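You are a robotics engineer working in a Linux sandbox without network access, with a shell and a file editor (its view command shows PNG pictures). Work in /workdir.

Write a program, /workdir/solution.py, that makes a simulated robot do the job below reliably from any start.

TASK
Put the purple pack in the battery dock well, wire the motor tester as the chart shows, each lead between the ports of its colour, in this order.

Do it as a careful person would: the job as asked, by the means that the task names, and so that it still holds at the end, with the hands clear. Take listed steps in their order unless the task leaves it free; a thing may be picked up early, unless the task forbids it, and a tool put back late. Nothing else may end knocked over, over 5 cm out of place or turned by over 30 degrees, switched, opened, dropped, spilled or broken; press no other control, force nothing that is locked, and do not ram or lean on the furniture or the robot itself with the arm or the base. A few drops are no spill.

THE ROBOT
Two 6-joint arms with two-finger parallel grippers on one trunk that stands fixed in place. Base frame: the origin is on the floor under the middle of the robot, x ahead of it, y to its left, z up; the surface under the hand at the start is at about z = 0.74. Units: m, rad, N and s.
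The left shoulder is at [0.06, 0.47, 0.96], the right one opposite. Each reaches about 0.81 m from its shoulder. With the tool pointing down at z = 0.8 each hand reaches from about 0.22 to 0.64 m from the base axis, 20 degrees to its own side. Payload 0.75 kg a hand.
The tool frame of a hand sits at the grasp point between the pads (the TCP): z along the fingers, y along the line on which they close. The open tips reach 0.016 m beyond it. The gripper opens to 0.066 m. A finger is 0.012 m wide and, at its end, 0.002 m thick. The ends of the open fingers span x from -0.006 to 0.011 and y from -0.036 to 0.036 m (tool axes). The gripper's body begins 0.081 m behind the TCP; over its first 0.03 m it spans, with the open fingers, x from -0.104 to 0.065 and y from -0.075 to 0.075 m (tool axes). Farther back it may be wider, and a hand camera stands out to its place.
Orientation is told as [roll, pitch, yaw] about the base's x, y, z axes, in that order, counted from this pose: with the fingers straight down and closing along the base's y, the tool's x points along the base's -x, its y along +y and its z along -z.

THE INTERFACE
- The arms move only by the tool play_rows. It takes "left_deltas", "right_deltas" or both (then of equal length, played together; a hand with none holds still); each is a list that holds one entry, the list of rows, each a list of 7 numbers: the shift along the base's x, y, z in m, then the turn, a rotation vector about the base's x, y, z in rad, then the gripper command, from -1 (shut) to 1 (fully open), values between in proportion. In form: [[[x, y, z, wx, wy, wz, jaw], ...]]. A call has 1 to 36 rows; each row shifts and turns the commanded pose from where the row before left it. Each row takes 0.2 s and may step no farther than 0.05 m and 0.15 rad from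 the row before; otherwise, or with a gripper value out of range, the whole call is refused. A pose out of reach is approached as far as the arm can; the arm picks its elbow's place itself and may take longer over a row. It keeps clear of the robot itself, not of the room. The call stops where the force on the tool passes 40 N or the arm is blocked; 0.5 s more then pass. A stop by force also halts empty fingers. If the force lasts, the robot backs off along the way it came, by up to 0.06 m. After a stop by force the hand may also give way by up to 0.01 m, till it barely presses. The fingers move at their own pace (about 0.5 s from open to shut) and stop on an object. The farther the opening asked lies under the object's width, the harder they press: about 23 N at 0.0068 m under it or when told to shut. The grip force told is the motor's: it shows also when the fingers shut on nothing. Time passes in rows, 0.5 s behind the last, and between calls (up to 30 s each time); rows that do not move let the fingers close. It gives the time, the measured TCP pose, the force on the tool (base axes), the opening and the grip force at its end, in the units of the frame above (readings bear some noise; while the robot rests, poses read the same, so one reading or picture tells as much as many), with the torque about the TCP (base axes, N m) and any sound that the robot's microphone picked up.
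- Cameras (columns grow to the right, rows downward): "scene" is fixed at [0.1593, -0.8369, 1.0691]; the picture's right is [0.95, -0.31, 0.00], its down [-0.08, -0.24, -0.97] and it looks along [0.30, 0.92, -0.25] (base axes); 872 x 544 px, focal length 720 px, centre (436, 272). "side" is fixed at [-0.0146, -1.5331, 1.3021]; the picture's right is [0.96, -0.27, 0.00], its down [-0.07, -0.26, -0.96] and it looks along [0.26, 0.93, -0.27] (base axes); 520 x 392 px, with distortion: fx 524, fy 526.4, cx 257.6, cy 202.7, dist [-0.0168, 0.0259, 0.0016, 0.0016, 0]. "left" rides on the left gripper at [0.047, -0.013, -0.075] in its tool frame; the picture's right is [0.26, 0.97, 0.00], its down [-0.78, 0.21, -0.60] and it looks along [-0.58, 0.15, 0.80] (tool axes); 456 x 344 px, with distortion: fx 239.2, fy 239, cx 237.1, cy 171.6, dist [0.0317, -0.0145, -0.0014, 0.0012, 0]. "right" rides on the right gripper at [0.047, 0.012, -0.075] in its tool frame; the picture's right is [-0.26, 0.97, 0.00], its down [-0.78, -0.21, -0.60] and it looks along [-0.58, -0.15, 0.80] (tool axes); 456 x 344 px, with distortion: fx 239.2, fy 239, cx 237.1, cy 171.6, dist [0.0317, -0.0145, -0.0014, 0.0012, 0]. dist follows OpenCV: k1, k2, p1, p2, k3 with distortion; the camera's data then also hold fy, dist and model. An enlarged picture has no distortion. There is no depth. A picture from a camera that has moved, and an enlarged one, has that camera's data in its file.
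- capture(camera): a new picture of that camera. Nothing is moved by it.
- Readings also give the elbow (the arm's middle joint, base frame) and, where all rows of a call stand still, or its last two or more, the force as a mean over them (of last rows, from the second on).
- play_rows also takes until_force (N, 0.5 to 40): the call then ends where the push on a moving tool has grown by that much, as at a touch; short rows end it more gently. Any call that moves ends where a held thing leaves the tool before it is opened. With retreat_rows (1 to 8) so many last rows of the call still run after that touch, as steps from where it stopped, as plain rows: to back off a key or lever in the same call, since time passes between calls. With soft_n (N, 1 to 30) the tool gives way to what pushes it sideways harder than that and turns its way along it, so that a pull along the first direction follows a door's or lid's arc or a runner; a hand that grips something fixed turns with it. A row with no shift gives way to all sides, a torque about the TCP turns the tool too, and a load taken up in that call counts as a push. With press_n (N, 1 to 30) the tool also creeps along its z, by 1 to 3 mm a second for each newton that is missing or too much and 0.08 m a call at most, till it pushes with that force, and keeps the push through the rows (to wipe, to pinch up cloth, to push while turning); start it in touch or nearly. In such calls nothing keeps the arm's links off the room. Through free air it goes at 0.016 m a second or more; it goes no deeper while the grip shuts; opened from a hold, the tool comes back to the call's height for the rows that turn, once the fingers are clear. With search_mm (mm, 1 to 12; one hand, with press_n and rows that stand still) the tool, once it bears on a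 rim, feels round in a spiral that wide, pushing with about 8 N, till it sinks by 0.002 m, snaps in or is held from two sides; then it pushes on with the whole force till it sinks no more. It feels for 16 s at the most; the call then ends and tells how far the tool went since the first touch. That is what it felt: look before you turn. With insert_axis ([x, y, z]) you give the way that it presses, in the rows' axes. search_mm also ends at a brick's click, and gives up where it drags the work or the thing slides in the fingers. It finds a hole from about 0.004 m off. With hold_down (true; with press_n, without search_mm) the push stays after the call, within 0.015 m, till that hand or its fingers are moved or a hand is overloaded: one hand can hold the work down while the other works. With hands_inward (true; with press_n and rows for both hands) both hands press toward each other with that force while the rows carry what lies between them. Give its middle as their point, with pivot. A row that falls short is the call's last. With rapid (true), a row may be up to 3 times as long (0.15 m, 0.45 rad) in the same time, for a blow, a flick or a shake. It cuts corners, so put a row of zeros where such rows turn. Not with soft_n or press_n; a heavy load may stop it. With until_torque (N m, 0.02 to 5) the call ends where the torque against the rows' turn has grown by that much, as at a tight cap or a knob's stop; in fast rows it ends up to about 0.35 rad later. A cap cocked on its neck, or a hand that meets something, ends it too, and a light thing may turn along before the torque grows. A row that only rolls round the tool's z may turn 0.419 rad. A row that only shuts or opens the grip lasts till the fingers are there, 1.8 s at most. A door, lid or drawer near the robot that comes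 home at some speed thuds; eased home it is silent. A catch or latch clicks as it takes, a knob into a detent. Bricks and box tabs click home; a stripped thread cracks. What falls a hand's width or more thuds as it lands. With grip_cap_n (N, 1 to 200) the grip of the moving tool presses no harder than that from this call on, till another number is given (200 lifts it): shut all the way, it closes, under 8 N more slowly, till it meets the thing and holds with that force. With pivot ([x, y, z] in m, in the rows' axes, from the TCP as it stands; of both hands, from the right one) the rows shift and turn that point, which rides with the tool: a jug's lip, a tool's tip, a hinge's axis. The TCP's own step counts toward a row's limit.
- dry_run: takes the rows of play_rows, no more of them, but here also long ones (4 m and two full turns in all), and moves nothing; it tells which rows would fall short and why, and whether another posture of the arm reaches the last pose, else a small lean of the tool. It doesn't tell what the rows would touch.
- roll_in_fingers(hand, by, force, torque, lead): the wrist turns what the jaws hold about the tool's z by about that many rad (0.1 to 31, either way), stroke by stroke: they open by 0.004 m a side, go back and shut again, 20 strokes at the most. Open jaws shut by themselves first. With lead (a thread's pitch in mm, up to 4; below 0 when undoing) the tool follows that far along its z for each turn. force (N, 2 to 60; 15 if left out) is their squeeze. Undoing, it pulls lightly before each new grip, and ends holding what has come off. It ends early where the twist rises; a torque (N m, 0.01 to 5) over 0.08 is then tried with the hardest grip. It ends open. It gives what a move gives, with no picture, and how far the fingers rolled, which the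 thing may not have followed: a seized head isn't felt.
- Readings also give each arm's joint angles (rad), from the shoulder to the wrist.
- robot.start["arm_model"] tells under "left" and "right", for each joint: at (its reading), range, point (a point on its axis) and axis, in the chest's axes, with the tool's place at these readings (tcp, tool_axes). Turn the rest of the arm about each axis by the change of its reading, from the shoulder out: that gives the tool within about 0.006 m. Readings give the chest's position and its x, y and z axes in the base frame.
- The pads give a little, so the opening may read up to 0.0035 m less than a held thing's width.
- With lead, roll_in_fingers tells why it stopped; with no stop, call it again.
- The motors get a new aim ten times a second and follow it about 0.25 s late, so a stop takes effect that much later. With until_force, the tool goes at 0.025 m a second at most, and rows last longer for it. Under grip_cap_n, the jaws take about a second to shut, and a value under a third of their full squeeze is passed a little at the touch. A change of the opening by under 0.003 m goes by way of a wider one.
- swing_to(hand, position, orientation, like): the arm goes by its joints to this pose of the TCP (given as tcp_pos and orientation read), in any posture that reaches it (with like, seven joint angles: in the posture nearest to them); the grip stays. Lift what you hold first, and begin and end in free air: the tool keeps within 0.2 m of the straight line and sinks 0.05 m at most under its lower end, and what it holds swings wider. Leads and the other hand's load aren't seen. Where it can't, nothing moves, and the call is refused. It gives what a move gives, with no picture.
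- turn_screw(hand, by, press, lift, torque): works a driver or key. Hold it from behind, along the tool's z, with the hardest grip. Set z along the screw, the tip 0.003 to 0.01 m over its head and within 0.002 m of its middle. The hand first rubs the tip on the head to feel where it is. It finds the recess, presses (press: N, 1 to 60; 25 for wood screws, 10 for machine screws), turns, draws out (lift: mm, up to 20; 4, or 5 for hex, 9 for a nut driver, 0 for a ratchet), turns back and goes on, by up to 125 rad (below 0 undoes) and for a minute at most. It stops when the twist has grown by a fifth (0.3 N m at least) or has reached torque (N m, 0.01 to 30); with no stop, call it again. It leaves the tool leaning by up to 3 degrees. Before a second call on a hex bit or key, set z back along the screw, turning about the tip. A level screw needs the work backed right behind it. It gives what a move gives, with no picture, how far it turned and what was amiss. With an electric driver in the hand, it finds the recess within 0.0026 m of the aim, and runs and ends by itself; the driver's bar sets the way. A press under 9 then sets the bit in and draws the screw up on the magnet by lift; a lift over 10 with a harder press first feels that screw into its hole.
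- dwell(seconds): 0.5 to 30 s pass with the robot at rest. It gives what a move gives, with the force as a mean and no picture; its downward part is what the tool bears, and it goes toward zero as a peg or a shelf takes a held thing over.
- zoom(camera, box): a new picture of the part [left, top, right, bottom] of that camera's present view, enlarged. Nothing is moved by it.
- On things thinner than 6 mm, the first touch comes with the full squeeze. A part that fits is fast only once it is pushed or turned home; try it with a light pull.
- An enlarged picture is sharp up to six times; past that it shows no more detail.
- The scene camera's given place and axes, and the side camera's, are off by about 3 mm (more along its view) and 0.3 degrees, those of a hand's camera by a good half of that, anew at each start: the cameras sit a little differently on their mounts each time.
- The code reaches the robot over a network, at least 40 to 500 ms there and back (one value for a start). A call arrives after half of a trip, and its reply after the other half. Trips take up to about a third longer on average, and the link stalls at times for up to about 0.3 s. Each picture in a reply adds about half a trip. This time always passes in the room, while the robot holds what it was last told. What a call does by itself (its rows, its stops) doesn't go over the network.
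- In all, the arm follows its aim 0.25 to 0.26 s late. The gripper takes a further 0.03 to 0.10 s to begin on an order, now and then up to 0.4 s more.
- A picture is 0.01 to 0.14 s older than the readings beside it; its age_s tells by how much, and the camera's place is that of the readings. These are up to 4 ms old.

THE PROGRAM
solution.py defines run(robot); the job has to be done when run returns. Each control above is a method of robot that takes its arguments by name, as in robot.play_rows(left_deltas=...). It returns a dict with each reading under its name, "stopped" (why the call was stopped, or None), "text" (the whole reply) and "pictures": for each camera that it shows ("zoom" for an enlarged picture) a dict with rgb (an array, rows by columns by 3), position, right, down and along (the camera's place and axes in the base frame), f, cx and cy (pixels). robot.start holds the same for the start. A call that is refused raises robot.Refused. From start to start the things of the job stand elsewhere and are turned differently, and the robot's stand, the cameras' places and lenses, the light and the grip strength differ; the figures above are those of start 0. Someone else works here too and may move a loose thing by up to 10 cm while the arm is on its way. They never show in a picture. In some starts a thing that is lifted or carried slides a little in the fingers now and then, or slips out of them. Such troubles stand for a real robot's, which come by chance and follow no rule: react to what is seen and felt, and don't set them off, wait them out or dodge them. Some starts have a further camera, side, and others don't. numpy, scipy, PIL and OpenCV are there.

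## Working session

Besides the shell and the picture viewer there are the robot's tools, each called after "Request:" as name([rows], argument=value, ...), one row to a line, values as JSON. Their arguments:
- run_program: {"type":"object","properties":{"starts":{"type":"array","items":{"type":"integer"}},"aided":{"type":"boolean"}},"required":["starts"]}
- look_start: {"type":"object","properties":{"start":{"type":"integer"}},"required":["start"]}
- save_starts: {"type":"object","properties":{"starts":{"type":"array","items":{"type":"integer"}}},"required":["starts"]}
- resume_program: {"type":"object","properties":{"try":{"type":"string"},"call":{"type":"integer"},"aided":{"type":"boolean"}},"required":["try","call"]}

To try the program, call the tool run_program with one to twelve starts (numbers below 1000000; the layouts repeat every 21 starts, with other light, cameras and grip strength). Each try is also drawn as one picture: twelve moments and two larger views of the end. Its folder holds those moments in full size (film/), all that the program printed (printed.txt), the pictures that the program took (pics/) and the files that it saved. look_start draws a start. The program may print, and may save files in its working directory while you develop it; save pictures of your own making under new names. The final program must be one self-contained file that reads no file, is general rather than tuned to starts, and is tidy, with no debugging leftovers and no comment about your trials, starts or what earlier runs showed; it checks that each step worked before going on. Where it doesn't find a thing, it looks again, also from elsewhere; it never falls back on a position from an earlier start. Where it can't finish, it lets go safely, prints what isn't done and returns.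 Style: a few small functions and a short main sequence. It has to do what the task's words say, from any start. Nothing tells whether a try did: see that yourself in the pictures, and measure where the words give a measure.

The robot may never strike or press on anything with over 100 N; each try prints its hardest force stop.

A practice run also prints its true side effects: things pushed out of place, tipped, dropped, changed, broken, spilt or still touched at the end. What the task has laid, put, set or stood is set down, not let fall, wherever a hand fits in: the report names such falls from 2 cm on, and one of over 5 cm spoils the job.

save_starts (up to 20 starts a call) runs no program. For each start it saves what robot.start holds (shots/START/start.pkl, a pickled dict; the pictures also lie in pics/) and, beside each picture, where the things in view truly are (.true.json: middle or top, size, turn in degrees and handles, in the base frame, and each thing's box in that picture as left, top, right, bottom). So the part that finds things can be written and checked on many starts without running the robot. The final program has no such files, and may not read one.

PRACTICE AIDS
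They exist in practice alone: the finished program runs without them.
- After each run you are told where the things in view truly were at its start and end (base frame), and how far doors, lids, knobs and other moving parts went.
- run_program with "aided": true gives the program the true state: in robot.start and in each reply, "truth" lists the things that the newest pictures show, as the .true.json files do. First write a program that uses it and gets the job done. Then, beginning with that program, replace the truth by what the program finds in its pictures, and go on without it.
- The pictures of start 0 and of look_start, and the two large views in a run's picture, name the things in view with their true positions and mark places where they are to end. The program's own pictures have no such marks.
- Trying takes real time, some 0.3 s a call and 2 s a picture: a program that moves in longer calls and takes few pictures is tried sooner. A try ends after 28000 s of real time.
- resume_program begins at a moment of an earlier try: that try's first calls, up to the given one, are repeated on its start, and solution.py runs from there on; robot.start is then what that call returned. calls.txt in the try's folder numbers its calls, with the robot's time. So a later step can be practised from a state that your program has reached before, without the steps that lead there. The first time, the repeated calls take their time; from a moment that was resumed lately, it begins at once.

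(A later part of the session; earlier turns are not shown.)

Request:
run_program(starts=[300,301,302,303,304,305,306,307,308,309,310,311])

```text
start 300: the program ran to its end; ended at 1053 s after 700 calls; force stops 0; side effects: none; picture: runs/042_start300/film.png
truly, at the start (base frame, m): purple pack middle [0.535, -0.209, 0.752], turned 137.0 degrees; battery dock well top [0.492, -0.102, 0.744], turned -90.0 degrees; blue lead middle [0.385, 0.277, 0.745]; blue plug middle [0.408, 0.391, 0.746], turned -12.0 degrees; blue plug middle [0.356, 0.164, 0.746], turned 170.0 degrees; yellow lead middle [0.38, -0.162, 0.744]; yellow plug middle [0.396, -0.046, 0.746], turned -10.0 degrees; yellow plug middle [0.357, -0.276, 0.746], turned 171.0 degrees; orange lead middle [0.371, 0.242, 0.743]; orange plug middle [0.343, 0.355, 0.746], turned 9.0 degrees; orange plug middle [0.399, 0.129, 0.746], turned -165.0 degrees; white lead middle [0.387, -0.116, 0.743]; white plug middle [0.325, -0.02, 0.744], turned 31.0 degrees; white plug middle [0.443, -0.215, 0.744], turned -149.0 degrees; red lead middle [0.283, 0.232, 0.743]; red plug middle [0.29, 0.346, 0.746], turned -5.0 degrees
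truly, at the end (base frame, m): purple pack middle [0.491, -0.103, 0.756], turned -90.0 degrees; battery dock well top [0.492, -0.102, 0.744], turned -90.0 degrees; blue lead middle [0.444, 0.161, 0.805]; blue plug middle [0.444, 0.11, 0.784], turned 45.0 degrees; blue plug middle [0.444, 0.18, 0.784], turned 90.0 degrees; yellow lead middle [0.476, 0.159, 0.807]; yellow plug middle [0.476, 0.18, 0.784], turned 136.0 degrees; yellow plug middle [0.476, 0.11, 0.784], turned -134.0 degrees; orange lead middle [0.51, 0.163, 0.814]; orange plug middle [0.508, 0.18, 0.784], turned 91.0 degrees; orange plug middle [0.508, 0.11, 0.784], turned 2.0 degrees; white lead middle [0.539, 0.125, 0.818]; white plug middle [0.54, 0.11, 0.786], turned 91.0 degrees; white plug middle [0.54, 0.18, 0.786], turned 91.0 degrees; red lead middle [0.513, -0.041, 0.814]; red plug middle [0.527, -0.103, 0.781], turned 89.0 degrees
Setback in wire_next: the plug is not where it was
Setback in wire_next: no pose to grasp from

start 301: the program ran to its end; ended at 930 s after 775 calls; force stops 0; side effects: none; picture: runs/042_start301/film.png
truly, at the start (base frame, m): purple pack middle [0.572, -0.163, 0.752], turned 50.0 degrees; battery dock well top [0.542, -0.052, 0.744], turned -90.0 degrees; blue lead middle [0.459, 0.317, 0.743]; blue plug middle [0.459, 0.433, 0.746], turned -2.0 degrees; blue plug middle [0.453, 0.2, 0.746], turned 178.0 degrees; yellow lead middle [0.462, -0.087, 0.743]; yellow plug middle [0.438, 0.028, 0.746], turned 9.0 degrees; yellow plug middle [0.481, -0.202, 0.746], turned -169.0 degrees; orange lead middle [0.379, 0.266, 0.745]; orange plug middle [0.348, 0.378, 0.746], turned 18.0 degrees; orange plug middle [0.385, 0.151, 0.746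], turned 178.0 degrees; white lead middle [0.42, -0.013, 0.743]; white plug middle [0.437, 0.1, 0.744], turned -11.0 degrees; white plug middle [0.397, -0.125, 0.744], turned 170.0 degrees; red lead middle [0.378, 0.275, 0.743]; red plug middle [0.405, 0.385, 0.746], turned -7.0 degrees
truly, at the end (base frame, m): purple pack middle [0.541, -0.052, 0.756], turned -90.0 degrees; battery dock well top [0.542, -0.052, 0.744], turned -90.0 degrees; blue lead middle [0.493, 0.213, 0.807]; blue plug middle [0.494, 0.23, 0.784], turned 91.0 degrees; blue plug middle [0.494, 0.16, 0.784], turned 1.0 degrees; yellow lead middle [0.526, 0.21, 0.806]; yellow plug middle [0.526, 0.23, 0.784], turned 92.0 degrees; yellow plug middle [0.526, 0.16, 0.784], turned -45.0 degrees; orange lead middle [0.561, 0.214, 0.815]; orange plug middle [0.558, 0.16, 0.784], turned 1.0 degrees; orange plug middle [0.558, 0.23, 0.784], turned 91.0 degrees; white lead middle [0.588, 0.176, 0.82]; white plug middle [0.59, 0.16, 0.786], turned 91.0 degrees; white plug middle [0.59, 0.231, 0.786], turned 92.0 degrees; red lead middle [0.574, 0.007, 0.825]; red plug middle [0.576, -0.053, 0.781], turned 178.0 degrees
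Setback in wire_next: no pose to plug in from

start 302: the program ran to its end; ended at 1067 s after 742 calls; force stops 0; side effects: none; picture: runs/042_start302/film.png
truly, at the start (base frame, m): purple pack middle [0.506, -0.129, 0.752], turned 15.0 degrees; battery dock well top [0.542, -0.002, 0.744], turned -90.0 degrees; blue lead middle [0.417, 0.322, 0.743]; blue plug middle [0.415, 0.438, 0.746], turned 0.0 degrees; blue plug middle [0.413, 0.205, 0.746], turned 180.0 degrees; yellow lead middle [0.426, -0.006, 0.744]; yellow plug middle [0.429, 0.11, 0.746], turned -3.0 degrees; yellow plug middle [0.417, -0.123, 0.746], turned 178.0 degrees; orange lead middle [0.343, 0.32, 0.745]; orange plug middle [0.338, 0.436, 0.746], turned 0.0 degrees; orange plug middle [0.34, 0.203, 0.746], turned 179.0 degrees; white lead middle [0.374, 0.025, 0.743]; white plug middle [0.367, 0.139, 0.744], turned 2.0 degrees; white plug middle [0.374, -0.089, 0.744], turned -178.0 degrees; red lead middle [0.368, 0.417, 0.743]; red plug middle [0.401, 0.525, 0.746], turned -10.0 degrees
truly, at the end (base frame, m): purple pack middle [0.541, -0.002, 0.756], turned -90.0 degrees; battery dock well top [0.542, -0.002, 0.744], turned -90.0 degrees; blue lead middle [0.495, 0.263, 0.809]; blue plug middle [0.494, 0.21, 0.784], turned -1.0 degrees; blue plug middle [0.494, 0.28, 0.784], turned 101.0 degrees; yellow lead middle [0.526, 0.261, 0.808]; yellow plug middle [0.526, 0.28, 0.784], turned 111.0 degrees; yellow plug middle [0.526, 0.21, 0.784], turned -44.0 degrees; orange lead middle [0.555, 0.265, 0.821]; orange plug middle [0.558, 0.28, 0.784], turned 101.0 degrees; orange plug middle [0.558, 0.21, 0.784], turned 46.0 degrees; white lead middle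 [0.588, 0.226, 0.821]; white plug middle [0.59, 0.21, 0.786], turned 92.0 degrees; white plug middle [0.59, 0.281, 0.786], turned 89.0 degrees; red lead middle [0.568, 0.061, 0.814]; red plug middle [0.576, -0.002, 0.781], turned 37.0 degrees

start 303: the program ran to its end; ended at 929 s after 816 calls; force stops 0; side effects: none; picture: runs/042_start303/film.png
truly, at the start (base frame, m): purple pack middle [0.6, -0.262, 0.752], turned -137.0 degrees; battery dock well top [0.492, -0.152, 0.744], turned -90.0 degrees; blue lead middle [0.379, 0.185, 0.743]; blue plug middle [0.372, 0.302, 0.746], turned 2.0 degrees; blue plug middle [0.38, 0.069, 0.746], turned -178.0 degrees; yellow lead middle [0.356, -0.17, 0.743]; yellow plug middle [0.359, -0.053, 0.746], turned -3.0 degrees; yellow plug middle [0.348, -0.286, 0.746], turned 177.0 degrees; orange lead middle [0.335, 0.213, 0.743]; orange plug middle [0.334, 0.33, 0.746], turned -1.0 degrees; orange plug middle [0.329, 0.097, 0.746], turned 179.0 degrees; white lead middle [0.306, -0.152, 0.743]; white plug middle [0.293, -0.039, 0.744], turned 5.0 degrees; white plug middle [0.313, -0.266, 0.744], turned -175.0 degrees; red lead middle [0.255, 0.235, 0.743]; red plug middle [0.233, 0.347, 0.746], turned 10.0 degrees
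truly, at the end (base frame, m): purple pack middle [0.491, -0.151, 0.756], turned -90.0 degrees; battery dock well top [0.492, -0.152, 0.744], turned -90.0 degrees; blue lead middle [0.445, 0.115, 0.809]; blue plug middle [0.444, 0.13, 0.784], turned 91.0 degrees; blue plug middle [0.444, 0.06, 0.784], turned 1.0 degrees; yellow lead middle [0.477, 0.11, 0.807]; yellow plug middle [0.476, 0.13, 0.784], turned 93.0 degrees; yellow plug middle [0.476, 0.06, 0.784], turned -88.0 degrees; orange lead middle [0.51, 0.113, 0.813]; orange plug middle [0.508, 0.06, 0.784], turned 1.0 degrees; orange plug middle [0.508, 0.13, 0.784], turned 91.0 degrees; white lead middle [0.532, 0.076, 0.823]; white plug middle [0.54, 0.059, 0.786], turned 90.0 degrees; white plug middle [0.54, 0.13, 0.786], turned 91.0 degrees; red lead middle [0.511, -0.09, 0.814]; red plug middle [0.526, -0.151, 0.781], turned 89.0 degrees

start 304: the program ran to its end; ended at 1052 s after 706 calls; force stops 0; side effects: none; picture: runs/042_start304/film.png
truly, at the start (base frame, m): purple pack middle [0.511, -0.244, 0.752], turned 137.0 degrees; battery dock well top [0.492, -0.152, 0.744], turned -90.0 degrees; blue lead middle [0.377, 0.072, 0.744]; blue plug middle [0.347, 0.185, 0.746], turned -158.0 degrees; blue plug middle [0.403, -0.041, 0.746], turned 9.0 degrees; yellow lead middle [0.366, -0.098, 0.743]; yellow plug middle [0.351, 0.018, 0.746], turned 6.0 degrees; yellow plug middle [0.374, -0.214, 0.746], turned -174.0 degrees; orange lead middle [0.269, 0.242, 0.747]; orange plug middle [0.341, 0.333, 0.746], turned -37.0 degrees; orange plug middle [0.189, 0.158, 0.744], turned 134.0 degrees; white lead middle [0.35, -0.185, 0.743]; white plug middle [0.345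, -0.071, 0.744], turned 1.0 degrees; white plug middle [0.348, -0.299, 0.744], turned -179.0 degrees; red lead middle [0.272, 0.182, 0.743]; red plug middle [0.243, 0.293, 0.746], turned 13.0 degrees
truly, at the end (base frame, m): purple pack middle [0.491, -0.152, 0.756], turned -90.0 degrees; battery dock well top [0.492, -0.152, 0.744], turned -90.0 degrees; blue lead middle [0.445, 0.108, 0.807]; blue plug middle [0.444, 0.13, 0.784], turned -42.0 degrees; blue plug middle [0.444, 0.06, 0.784], turned 47.0 degrees; yellow lead middle [0.478, 0.112, 0.813]; yellow plug middle [0.476, 0.13, 0.784], turned 92.0 degrees; yellow plug middle [0.476, 0.06, 0.784], turned -41.0 degrees; orange lead middle [0.51, 0.113, 0.815]; orange plug middle [0.508, 0.13, 0.784], turned 137.0 degrees; orange plug middle [0.508, 0.06, 0.784], turned -43.0 degrees; white lead middle [0.53, 0.075, 0.821]; white plug middle [0.54, 0.059, 0.786], turned 89.0 degrees; white plug middle [0.54, 0.13, 0.786], turned 91.0 degrees; red lead middle [0.512, -0.091, 0.816]; red plug middle [0.526, -0.152, 0.781], turned 89.0 degrees
Setback in wire_next: no pose to grasp from

start 305: the program ran to its end; ended at 922 s after 719 calls; force stops 0; side effects: none; picture: runs/042_start305/film.png
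truly, at the start (base frame, m): purple pack middle [0.607, -0.259, 0.752], turned 105.0 degrees; battery dock well top [0.492, -0.152, 0.744], turned -90.0 degrees; blue lead middle [0.383, 0.211, 0.743]; blue plug middle [0.364, 0.326, 0.746], turned 8.0 degrees; blue plug middle [0.396, 0.095, 0.746], turned -172.0 degrees; yellow lead middle [0.364, -0.169, 0.743]; yellow plug middle [0.351, -0.053, 0.746], turned 5.0 degrees; yellow plug middle [0.37, -0.285, 0.746], turned -175.0 degrees; orange lead middle [0.328, 0.236, 0.743]; orange plug middle [0.318, 0.352, 0.746], turned 4.0 degrees; orange plug middle [0.333, 0.12, 0.746], turned -176.0 degrees; white lead middle [0.271, -0.157, 0.743]; white plug middle [0.291, -0.045, 0.744], turned -12.0 degrees; white plug middle [0.246, -0.269, 0.744], turned 168.0 degrees; red lead middle [0.255, 0.238, 0.743]; red plug middle [0.276, 0.35, 0.746], turned -12.0 degrees
truly, at the end (base frame, m): purple pack middle [0.491, -0.152, 0.756], turned -90.0 degrees; battery dock well top [0.492, -0.152, 0.744], turned -90.0 degrees; blue lead middle [0.445, 0.114, 0.809]; blue plug middle [0.444, 0.13, 0.784], turned 91.0 degrees; blue plug middle [0.444, 0.06, 0.784], turned 1.0 degrees; yellow lead middle [0.476, 0.11, 0.807]; yellow plug middle [0.476, 0.13, 0.784], turned 91.0 degrees; yellow plug middle [0.476, 0.06, 0.784], turned -44.0 degrees; orange lead middle [0.51, 0.113, 0.811]; orange plug middle [0.508, 0.06, 0.784], turned 3.0 degrees; orange plug middle [0.508, 0.13, 0.784], turned 92.0 degrees; white lead middle [0.537, 0.075, 0.818]; white plug middle [0.54, 0.06, 0.786], turned 91.0 degrees; white plug middle [0.54, 0.131, 0.786], turned 91.0 degrees; red lead middle [0.508, -0.092, 0.821]; red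 plug middle [0.51, -0.06, 0.786], turned -137.0 degrees
Setback in wire_next: no pose to grasp from

start 306: the program ran to its end; ended at 919 s after 746 calls; force stops 0; side effects: none; picture: runs/042_start306/film.png
truly, at the start (base frame, m): purple pack middle [0.6, -0.208, 0.752], turned 125.0 degrees; battery dock well top [0.542, -0.102, 0.744], turned -90.0 degrees; blue lead middle [0.451, 0.159, 0.743]; blue plug middle [0.447, 0.276, 0.746], turned 3.0 degrees; blue plug middle [0.45, 0.042, 0.746], turned -179.0 degrees; yellow lead middle [0.465, -0.192, 0.743]; yellow plug middle [0.469, -0.075, 0.746], turned -4.0 degrees; yellow plug middle [0.454, -0.308, 0.746], turned 176.0 degrees; orange lead middle [0.401, 0.276, 0.743]; orange plug middle [0.392, 0.393, 0.746], turned 3.0 degrees; orange plug middle [0.402, 0.16, 0.746], turned -178.0 degrees; white lead middle [0.329, -0.055, 0.743]; white plug middle [0.315, 0.059, 0.744], turned 4.0 degrees; white plug middle [0.337, -0.168, 0.744], turned -175.0 degrees; red lead middle [0.429, 0.337, 0.743]; red plug middle [0.426, 0.451, 0.746], turned -6.0 degrees
truly, at the end (base frame, m): purple pack middle [0.54, -0.103, 0.756], turned -90.0 degrees; battery dock well top [0.542, -0.102, 0.744], turned -90.0 degrees; blue lead middle [0.494, 0.162, 0.806]; blue plug middle [0.494, 0.11, 0.784], turned 47.0 degrees; blue plug middle [0.494, 0.18, 0.784], turned 91.0 degrees; yellow lead middle [0.526, 0.16, 0.808]; yellow plug middle [0.526, 0.18, 0.784], turned 92.0 degrees; yellow plug middle [0.526, 0.11, 0.784], turned -42.0 degrees; orange lead middle [0.558, 0.165, 0.822]; orange plug middle [0.558, 0.18, 0.784], turned 92.0 degrees; orange plug middle [0.558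, 0.11, 0.784], turned 48.0 degrees; white lead middle [0.586, 0.126, 0.82]; white plug middle [0.59, 0.111, 0.786], turned 91.0 degrees; white plug middle [0.59, 0.181, 0.786], turned 91.0 degrees; red lead middle [0.566, -0.042, 0.813]; red plug middle [0.576, -0.103, 0.781], turned 43.0 degrees
Setback in wire_next: no pose to grasp from

start 307: the program ran to its end; ended at 909 s after 727 calls; force stops 0; side effects: none; picture: runs/042_start307/film.png
truly, at the start (base frame, m): purple pack middle [0.601, -0.231, 0.752], turned -53.0 degrees; battery dock well top [0.492, -0.152, 0.744], turned -90.0 degrees; blue lead middle [0.393, 0.185, 0.743]; blue plug middle [0.386, 0.301, 0.746], turned 2.0 degrees; blue plug middle [0.393, 0.068, 0.746], turned -178.0 degrees; yellow lead middle [0.388, -0.139, 0.743]; yellow plug middle [0.399, -0.023, 0.746], turned -7.0 degrees; yellow plug middle [0.372, -0.254, 0.746], turned 173.0 degrees; orange lead middle [0.357, 0.248, 0.743]; orange plug middle [0.372, 0.364, 0.746], turned -9.0 degrees; orange plug middle [0.337, 0.134, 0.746], turned 171.0 degrees; white lead middle [0.415, -0.228, 0.743]; white plug middle [0.408, -0.114, 0.744], turned 2.0 degrees; white plug middle [0.416, -0.342, 0.744], turned -178.0 degrees; red lead middle [0.269, 0.212, 0.743]; red plug middle [0.256, 0.326, 0.746], turned 5.0 degrees
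truly, at the end (base frame, m): purple pack middle [0.49, -0.153, 0.756], turned -90.0 degrees; battery dock well top [0.492, -0.152, 0.744], turned -90.0 degrees; blue lead middle [0.444, 0.114, 0.808]; blue plug middle [0.444, 0.13, 0.784], turned 90.0 degrees; blue plug middle [0.444, 0.06, 0.784], turned -61.0 degrees; yellow lead middle [0.476, 0.11, 0.808]; yellow plug middle [0.476, 0.13, 0.784], turned 90.0 degrees; yellow plug middle [0.476, 0.06, 0.784], turned -44.0 degrees; orange lead middle [0.506, 0.116, 0.816]; orange plug middle [0.508, 0.06, 0.784], turned 45.0 degrees; orange plug middle [0.508, 0.13, 0.784], turned 102.0 degrees; white lead middle [0.538, 0.076, 0.819]; white plug middle [0.54, 0.061, 0.786], turned 90.0 degrees; white plug middle [0.54, 0.13, 0.786], turned 91.0 degrees; red lead middle [0.51, -0.091, 0.815]; red plug middle [0.526, -0.154, 0.781], turned 102.0 degrees
Setback in wire_next: no pose to grasp from

start 308: the program ran to its end; ended at 996 s after 652 calls; force stops 0; side effects: none; picture: runs/042_start308/film.png
truly, at the start (base frame, m): purple pack middle [0.506, -0.15, 0.752], turned 12.0 degrees; battery dock well top [0.492, -0.002, 0.744], turned -90.0 degrees; blue lead middle [0.382, 0.336, 0.744]; blue plug middle [0.373, 0.452, 0.746], turned 3.0 degrees; blue plug middle [0.383, 0.219, 0.746], turned -178.0 degrees; yellow lead middle [0.379, 0.033, 0.743]; yellow plug middle [0.382, 0.149, 0.746], turned -3.0 degrees; yellow plug middle [0.37, -0.083, 0.746], turned 177.0 degrees; orange lead middle [0.307, 0.33, 0.743]; orange plug middle [0.308, 0.447, 0.746], turned -2.0 degrees; orange plug middle [0.299, 0.214, 0.746], turned 178.0 degrees; white lead middle [0.337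, 0.1, 0.743]; white plug middle [0.34, 0.214, 0.744], turned -3.0 degrees; white plug middle [0.327, -0.014, 0.744], turned 177.0 degrees; red lead middle [0.384, 0.414, 0.743]; red plug middle [0.415, 0.524, 0.746], turned -18.0 degrees
truly, at the end (base frame, m): purple pack middle [0.491, -0.002, 0.756], turned -90.0 degrees; battery dock well top [0.492, -0.002, 0.744], turned -90.0 degrees; blue lead middle [0.44, 0.265, 0.83]; blue plug middle [0.444, 0.28, 0.784], turned 120.0 degrees; blue plug middle [0.444, 0.21, 0.784], turned 14.0 degrees; yellow lead middle [0.476, 0.261, 0.807]; yellow plug middle [0.476, 0.28, 0.784], turned 109.0 degrees; yellow plug middle [0.476, 0.21, 0.784], turned 10.0 degrees; orange lead middle [0.502, 0.266, 0.816]; orange plug middle [0.508, 0.21, 0.784], turned 91.0 degrees; orange plug middle [0.508, 0.28, 0.784], turned 102.0 degrees; white lead middle [0.539, 0.225, 0.822]; white plug middle [0.54, 0.21, 0.786], turned 90.0 degrees; white plug middle [0.54, 0.28, 0.786], turned 90.0 degrees; red lead middle [0.516, 0.061, 0.814]; red plug middle [0.526, -0.001, 0.781], turned 46.0 degrees
Setback in wire_next: no pose to grasp from

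start 309: the program ran to its end; ended at 818 s after 715 calls; force stops 0; side effects: none; picture: runs/042_start309/film.png
truly, at the start (base frame, m): purple pack middle [0.505, -0.258, 0.752], turned -62.0 degrees; battery dock well top [0.492, -0.152, 0.744], turned -90.0 degrees; blue lead middle [0.36, 0.161, 0.745]; blue plug middle [0.355, 0.277, 0.746], turned -1.0 degrees; blue plug middle [0.358, 0.044, 0.746], turned -179.0 degrees; yellow lead middle [0.374, -0.157, 0.743]; yellow plug middle [0.383, -0.041, 0.746], turned -6.0 degrees; yellow plug middle [0.358, -0.273, 0.746], turned 174.0 degrees; orange lead middle [0.361, 0.246, 0.743]; orange plug middle [0.37, 0.363, 0.746], turned -5.0 degrees; orange plug middle [0.347, 0.131, 0.746], turned 176.0 degrees; white lead middle [0.29, -0.158, 0.743]; white plug middle [0.296, -0.045, 0.744], turned -5.0 degrees; white plug middle [0.277, -0.272, 0.744], turned 175.0 degrees; red lead middle [0.234, 0.051, 0.743]; red plug middle [0.235, 0.165, 0.746], turned -2.0 degrees
truly, at the end (base frame, m): purple pack middle [0.49, -0.151, 0.756], turned -90.0 degrees; battery dock well top [0.492, -0.152, 0.744], turned -90.0 degrees; blue lead middle [0.446, 0.113, 0.809]; blue plug middle [0.444, 0.06, 0.784], turned -41.0 degrees; blue plug middle [0.444, 0.13, 0.784], turned 136.0 degrees; yellow lead middle [0.476, 0.109, 0.807]; yellow plug middle [0.476, 0.13, 0.784], turned 92.0 degrees; yellow plug middle [0.476, 0.06, 0.784], turned -58.0 degrees; orange lead middle [0.509, 0.114, 0.814]; orange plug middle [0.508, 0.06, 0.784], turned 3.0 degrees; orange plug middle [0.508, 0.13, 0.784], turned 94.0 degrees; white lead middle [0.536, 0.074, 0.819]; white plug middle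 [0.54, 0.06, 0.787], turned 90.0 degrees; white plug middle [0.54, 0.13, 0.786], turned 91.0 degrees; red lead middle [0.512, -0.089, 0.816]; red plug middle [0.526, -0.151, 0.781], turned 89.0 degrees

start 310: the program ran to its end; ended at 944 s after 766 calls; force stops 0; side effects: none; picture: runs/042_start310/film.png
truly, at the start (base frame, m): purple pack middle [0.55, -0.267, 0.752], turned -77.0 degrees; battery dock well top [0.542, -0.152, 0.744], turned -90.0 degrees; blue lead middle [0.428, 0.222, 0.743]; blue plug middle [0.434, 0.339, 0.746], turned -4.0 degrees; blue plug middle [0.417, 0.106, 0.746], turned 176.0 degrees; yellow lead middle [0.448, -0.19, 0.743]; yellow plug middle [0.461, -0.074, 0.746], turned -8.0 degrees; yellow plug middle [0.428, -0.305, 0.746], turned 172.0 degrees; orange lead middle [0.365, 0.235, 0.743]; orange plug middle [0.381, 0.35, 0.746], turned -9.0 degrees; orange plug middle [0.343, 0.12, 0.746], turned 171.0 degrees; white lead middle [0.386, -0.148, 0.743]; white plug middle [0.372, -0.035, 0.744], turned 5.0 degrees; white plug middle [0.394, -0.262, 0.744], turned -175.0 degrees; red lead middle [0.329, 0.151, 0.743]; red plug middle [0.332, 0.265, 0.746], turned -3.0 degrees
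truly, at the end (base frame, m): purple pack middle [0.541, -0.153, 0.756], turned -90.0 degrees; battery dock well top [0.542, -0.152, 0.744], turned -90.0 degrees; blue lead middle [0.498, 0.116, 0.815]; blue plug middle [0.494, 0.13, 0.784], turned 90.0 degrees; blue plug middle [0.494, 0.06, 0.784], turned 2.0 degrees; yellow lead middle [0.527, 0.112, 0.808]; yellow plug middle [0.526, 0.06, 0.784], turned 2.0 degrees; yellow plug middle [0.526, 0.13, 0.784], turned 91.0 degrees; orange lead middle [0.56, 0.113, 0.812]; orange plug middle [0.558, 0.06, 0.784], turned 4.0 degrees; orange plug middle [0.558, 0.13, 0.784], turned 91.0 degrees; white lead middle [0.579, 0.077, 0.824]; white plug middle [0.59, 0.06, 0.787], turned 88.0 degrees; white plug middle [0.591, 0.13, 0.786], turned 91.0 degrees; red lead middle [0.562, -0.091, 0.817]; red plug middle [0.575, -0.153, 0.781], turned 88.0 degrees
Setback in dock_pack: the pack is not where it was
Setback in wire_next: no pose to grasp from
Setback in wire_next: stopped in row 8 (left hand): the held thing left the tool; the commanded pose is now the measured one

start 311: the program ran to its end; ended at 983 s after 743 calls; force stops 0; side effects: none; picture: runs/042_start311/film.png
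truly, at the start (base frame, m): purple pack middle [0.456, -0.314, 0.752], turned -90.0 degrees; battery dock well top [0.492, -0.202, 0.744], turned -90.0 degrees; blue lead middle [0.371, 0.173, 0.743]; blue plug middle [0.371, 0.289, 0.746], turned -1.0 degrees; blue plug middle [0.366, 0.056, 0.746], turned 179.0 degrees; yellow lead middle [0.392, -0.257, 0.743]; yellow plug middle [0.396, -0.14, 0.746], turned -4.0 degrees; yellow plug middle [0.382, -0.373, 0.746], turned 176.0 degrees; orange lead middle [0.382, 0.012, 0.743]; orange plug middle [0.406, 0.126, 0.746], turned -14.0 degrees; orange plug middle [0.351, -0.1, 0.746], turned 166.0 degrees; white lead middle [0.307, -0.209, 0.743]; white plug middle [0.31, -0.095, 0.744], turned -3.0 degrees; white plug middle [0.297, -0.323, 0.744], turned 177.0 degrees; red lead middle [0.229, 0.036, 0.743]; red plug middle [0.227, 0.15, 0.746], turned -1.0 degrees
truly, at the end (base frame, m): purple pack middle [0.491, -0.201, 0.756], turned -90.0 degrees; battery dock well top [0.492, -0.202, 0.744], turned -90.0 degrees; blue lead middle [0.448, 0.066, 0.815]; blue plug middle [0.444, 0.01, 0.784], turned 3.0 degrees; blue plug middle [0.444, 0.08, 0.784], turned 92.0 degrees; yellow lead middle [0.475, 0.059, 0.812]; yellow plug middle [0.476, 0.08, 0.784], turned 92.0 degrees; yellow plug middle [0.476, 0.011, 0.784], turned -86.0 degrees; orange lead middle [0.511, 0.064, 0.814]; orange plug middle [0.508, 0.01, 0.784], turned 4.0 degrees; orange plug middle [0.508, 0.08, 0.784], turned 93.0 degrees; white lead middle [0.53, 0.026, 0.82]; white plug middle [0.54, 0.011, 0.787], turned 88.0 degrees; white plug middle [0.54, 0.081, 0.786], turned 91.0 degrees; red lead middle [0.512, -0.14, 0.816]; red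 plug middle [0.526, -0.202, 0.781], turned 89.0 degrees
Setback in wire_next: no pose to grasp from
Setback in wire_next: no pose to grasp from
```

```bash
cd /workdir/src; cat ends.py; python3 ends.py 042; grep -l 'Not done' ../runs/042_*/printed.txt; cmp ../solution.py ../dev/final42.py && echo same
```

```text
"""ends.py run: the last close picture of each try"""
import sys,glob,cv2,numpy as np
sys.path.insert(0,'/workdir'); from mont import mont
ims=[]
for d in sorted(glob.glob('/workdir/runs/'+sys.argv[1]+'_*')):
    files=[f for f in sorted(glob.glob(d+'/pics/*zoom.png'),key=lambda f:int(f.split('/')[-1].split('_')[0])) if cv2.imread(f).shape[1]==456 ] if 0 else sorted(glob.glob(d+'/pics/*zoom.png'),key=lambda f:int(f.split('/')[-1].split('_')[0]))
    im=cv2.imread(files[-int(sys.argv[2]) if len(sys.argv)>2 else -1]); im=np.uint8(255*(im/255.)**.7); im=cv2.resize(im,(456,344),interpolation=cv2.INTER_AREA); cv2.putText(im,d[-8:],(3,14),0,.5,(0,255,255),1); ims.append(im)
mont(ims,'/workdir/v/a.png',4)
same
```

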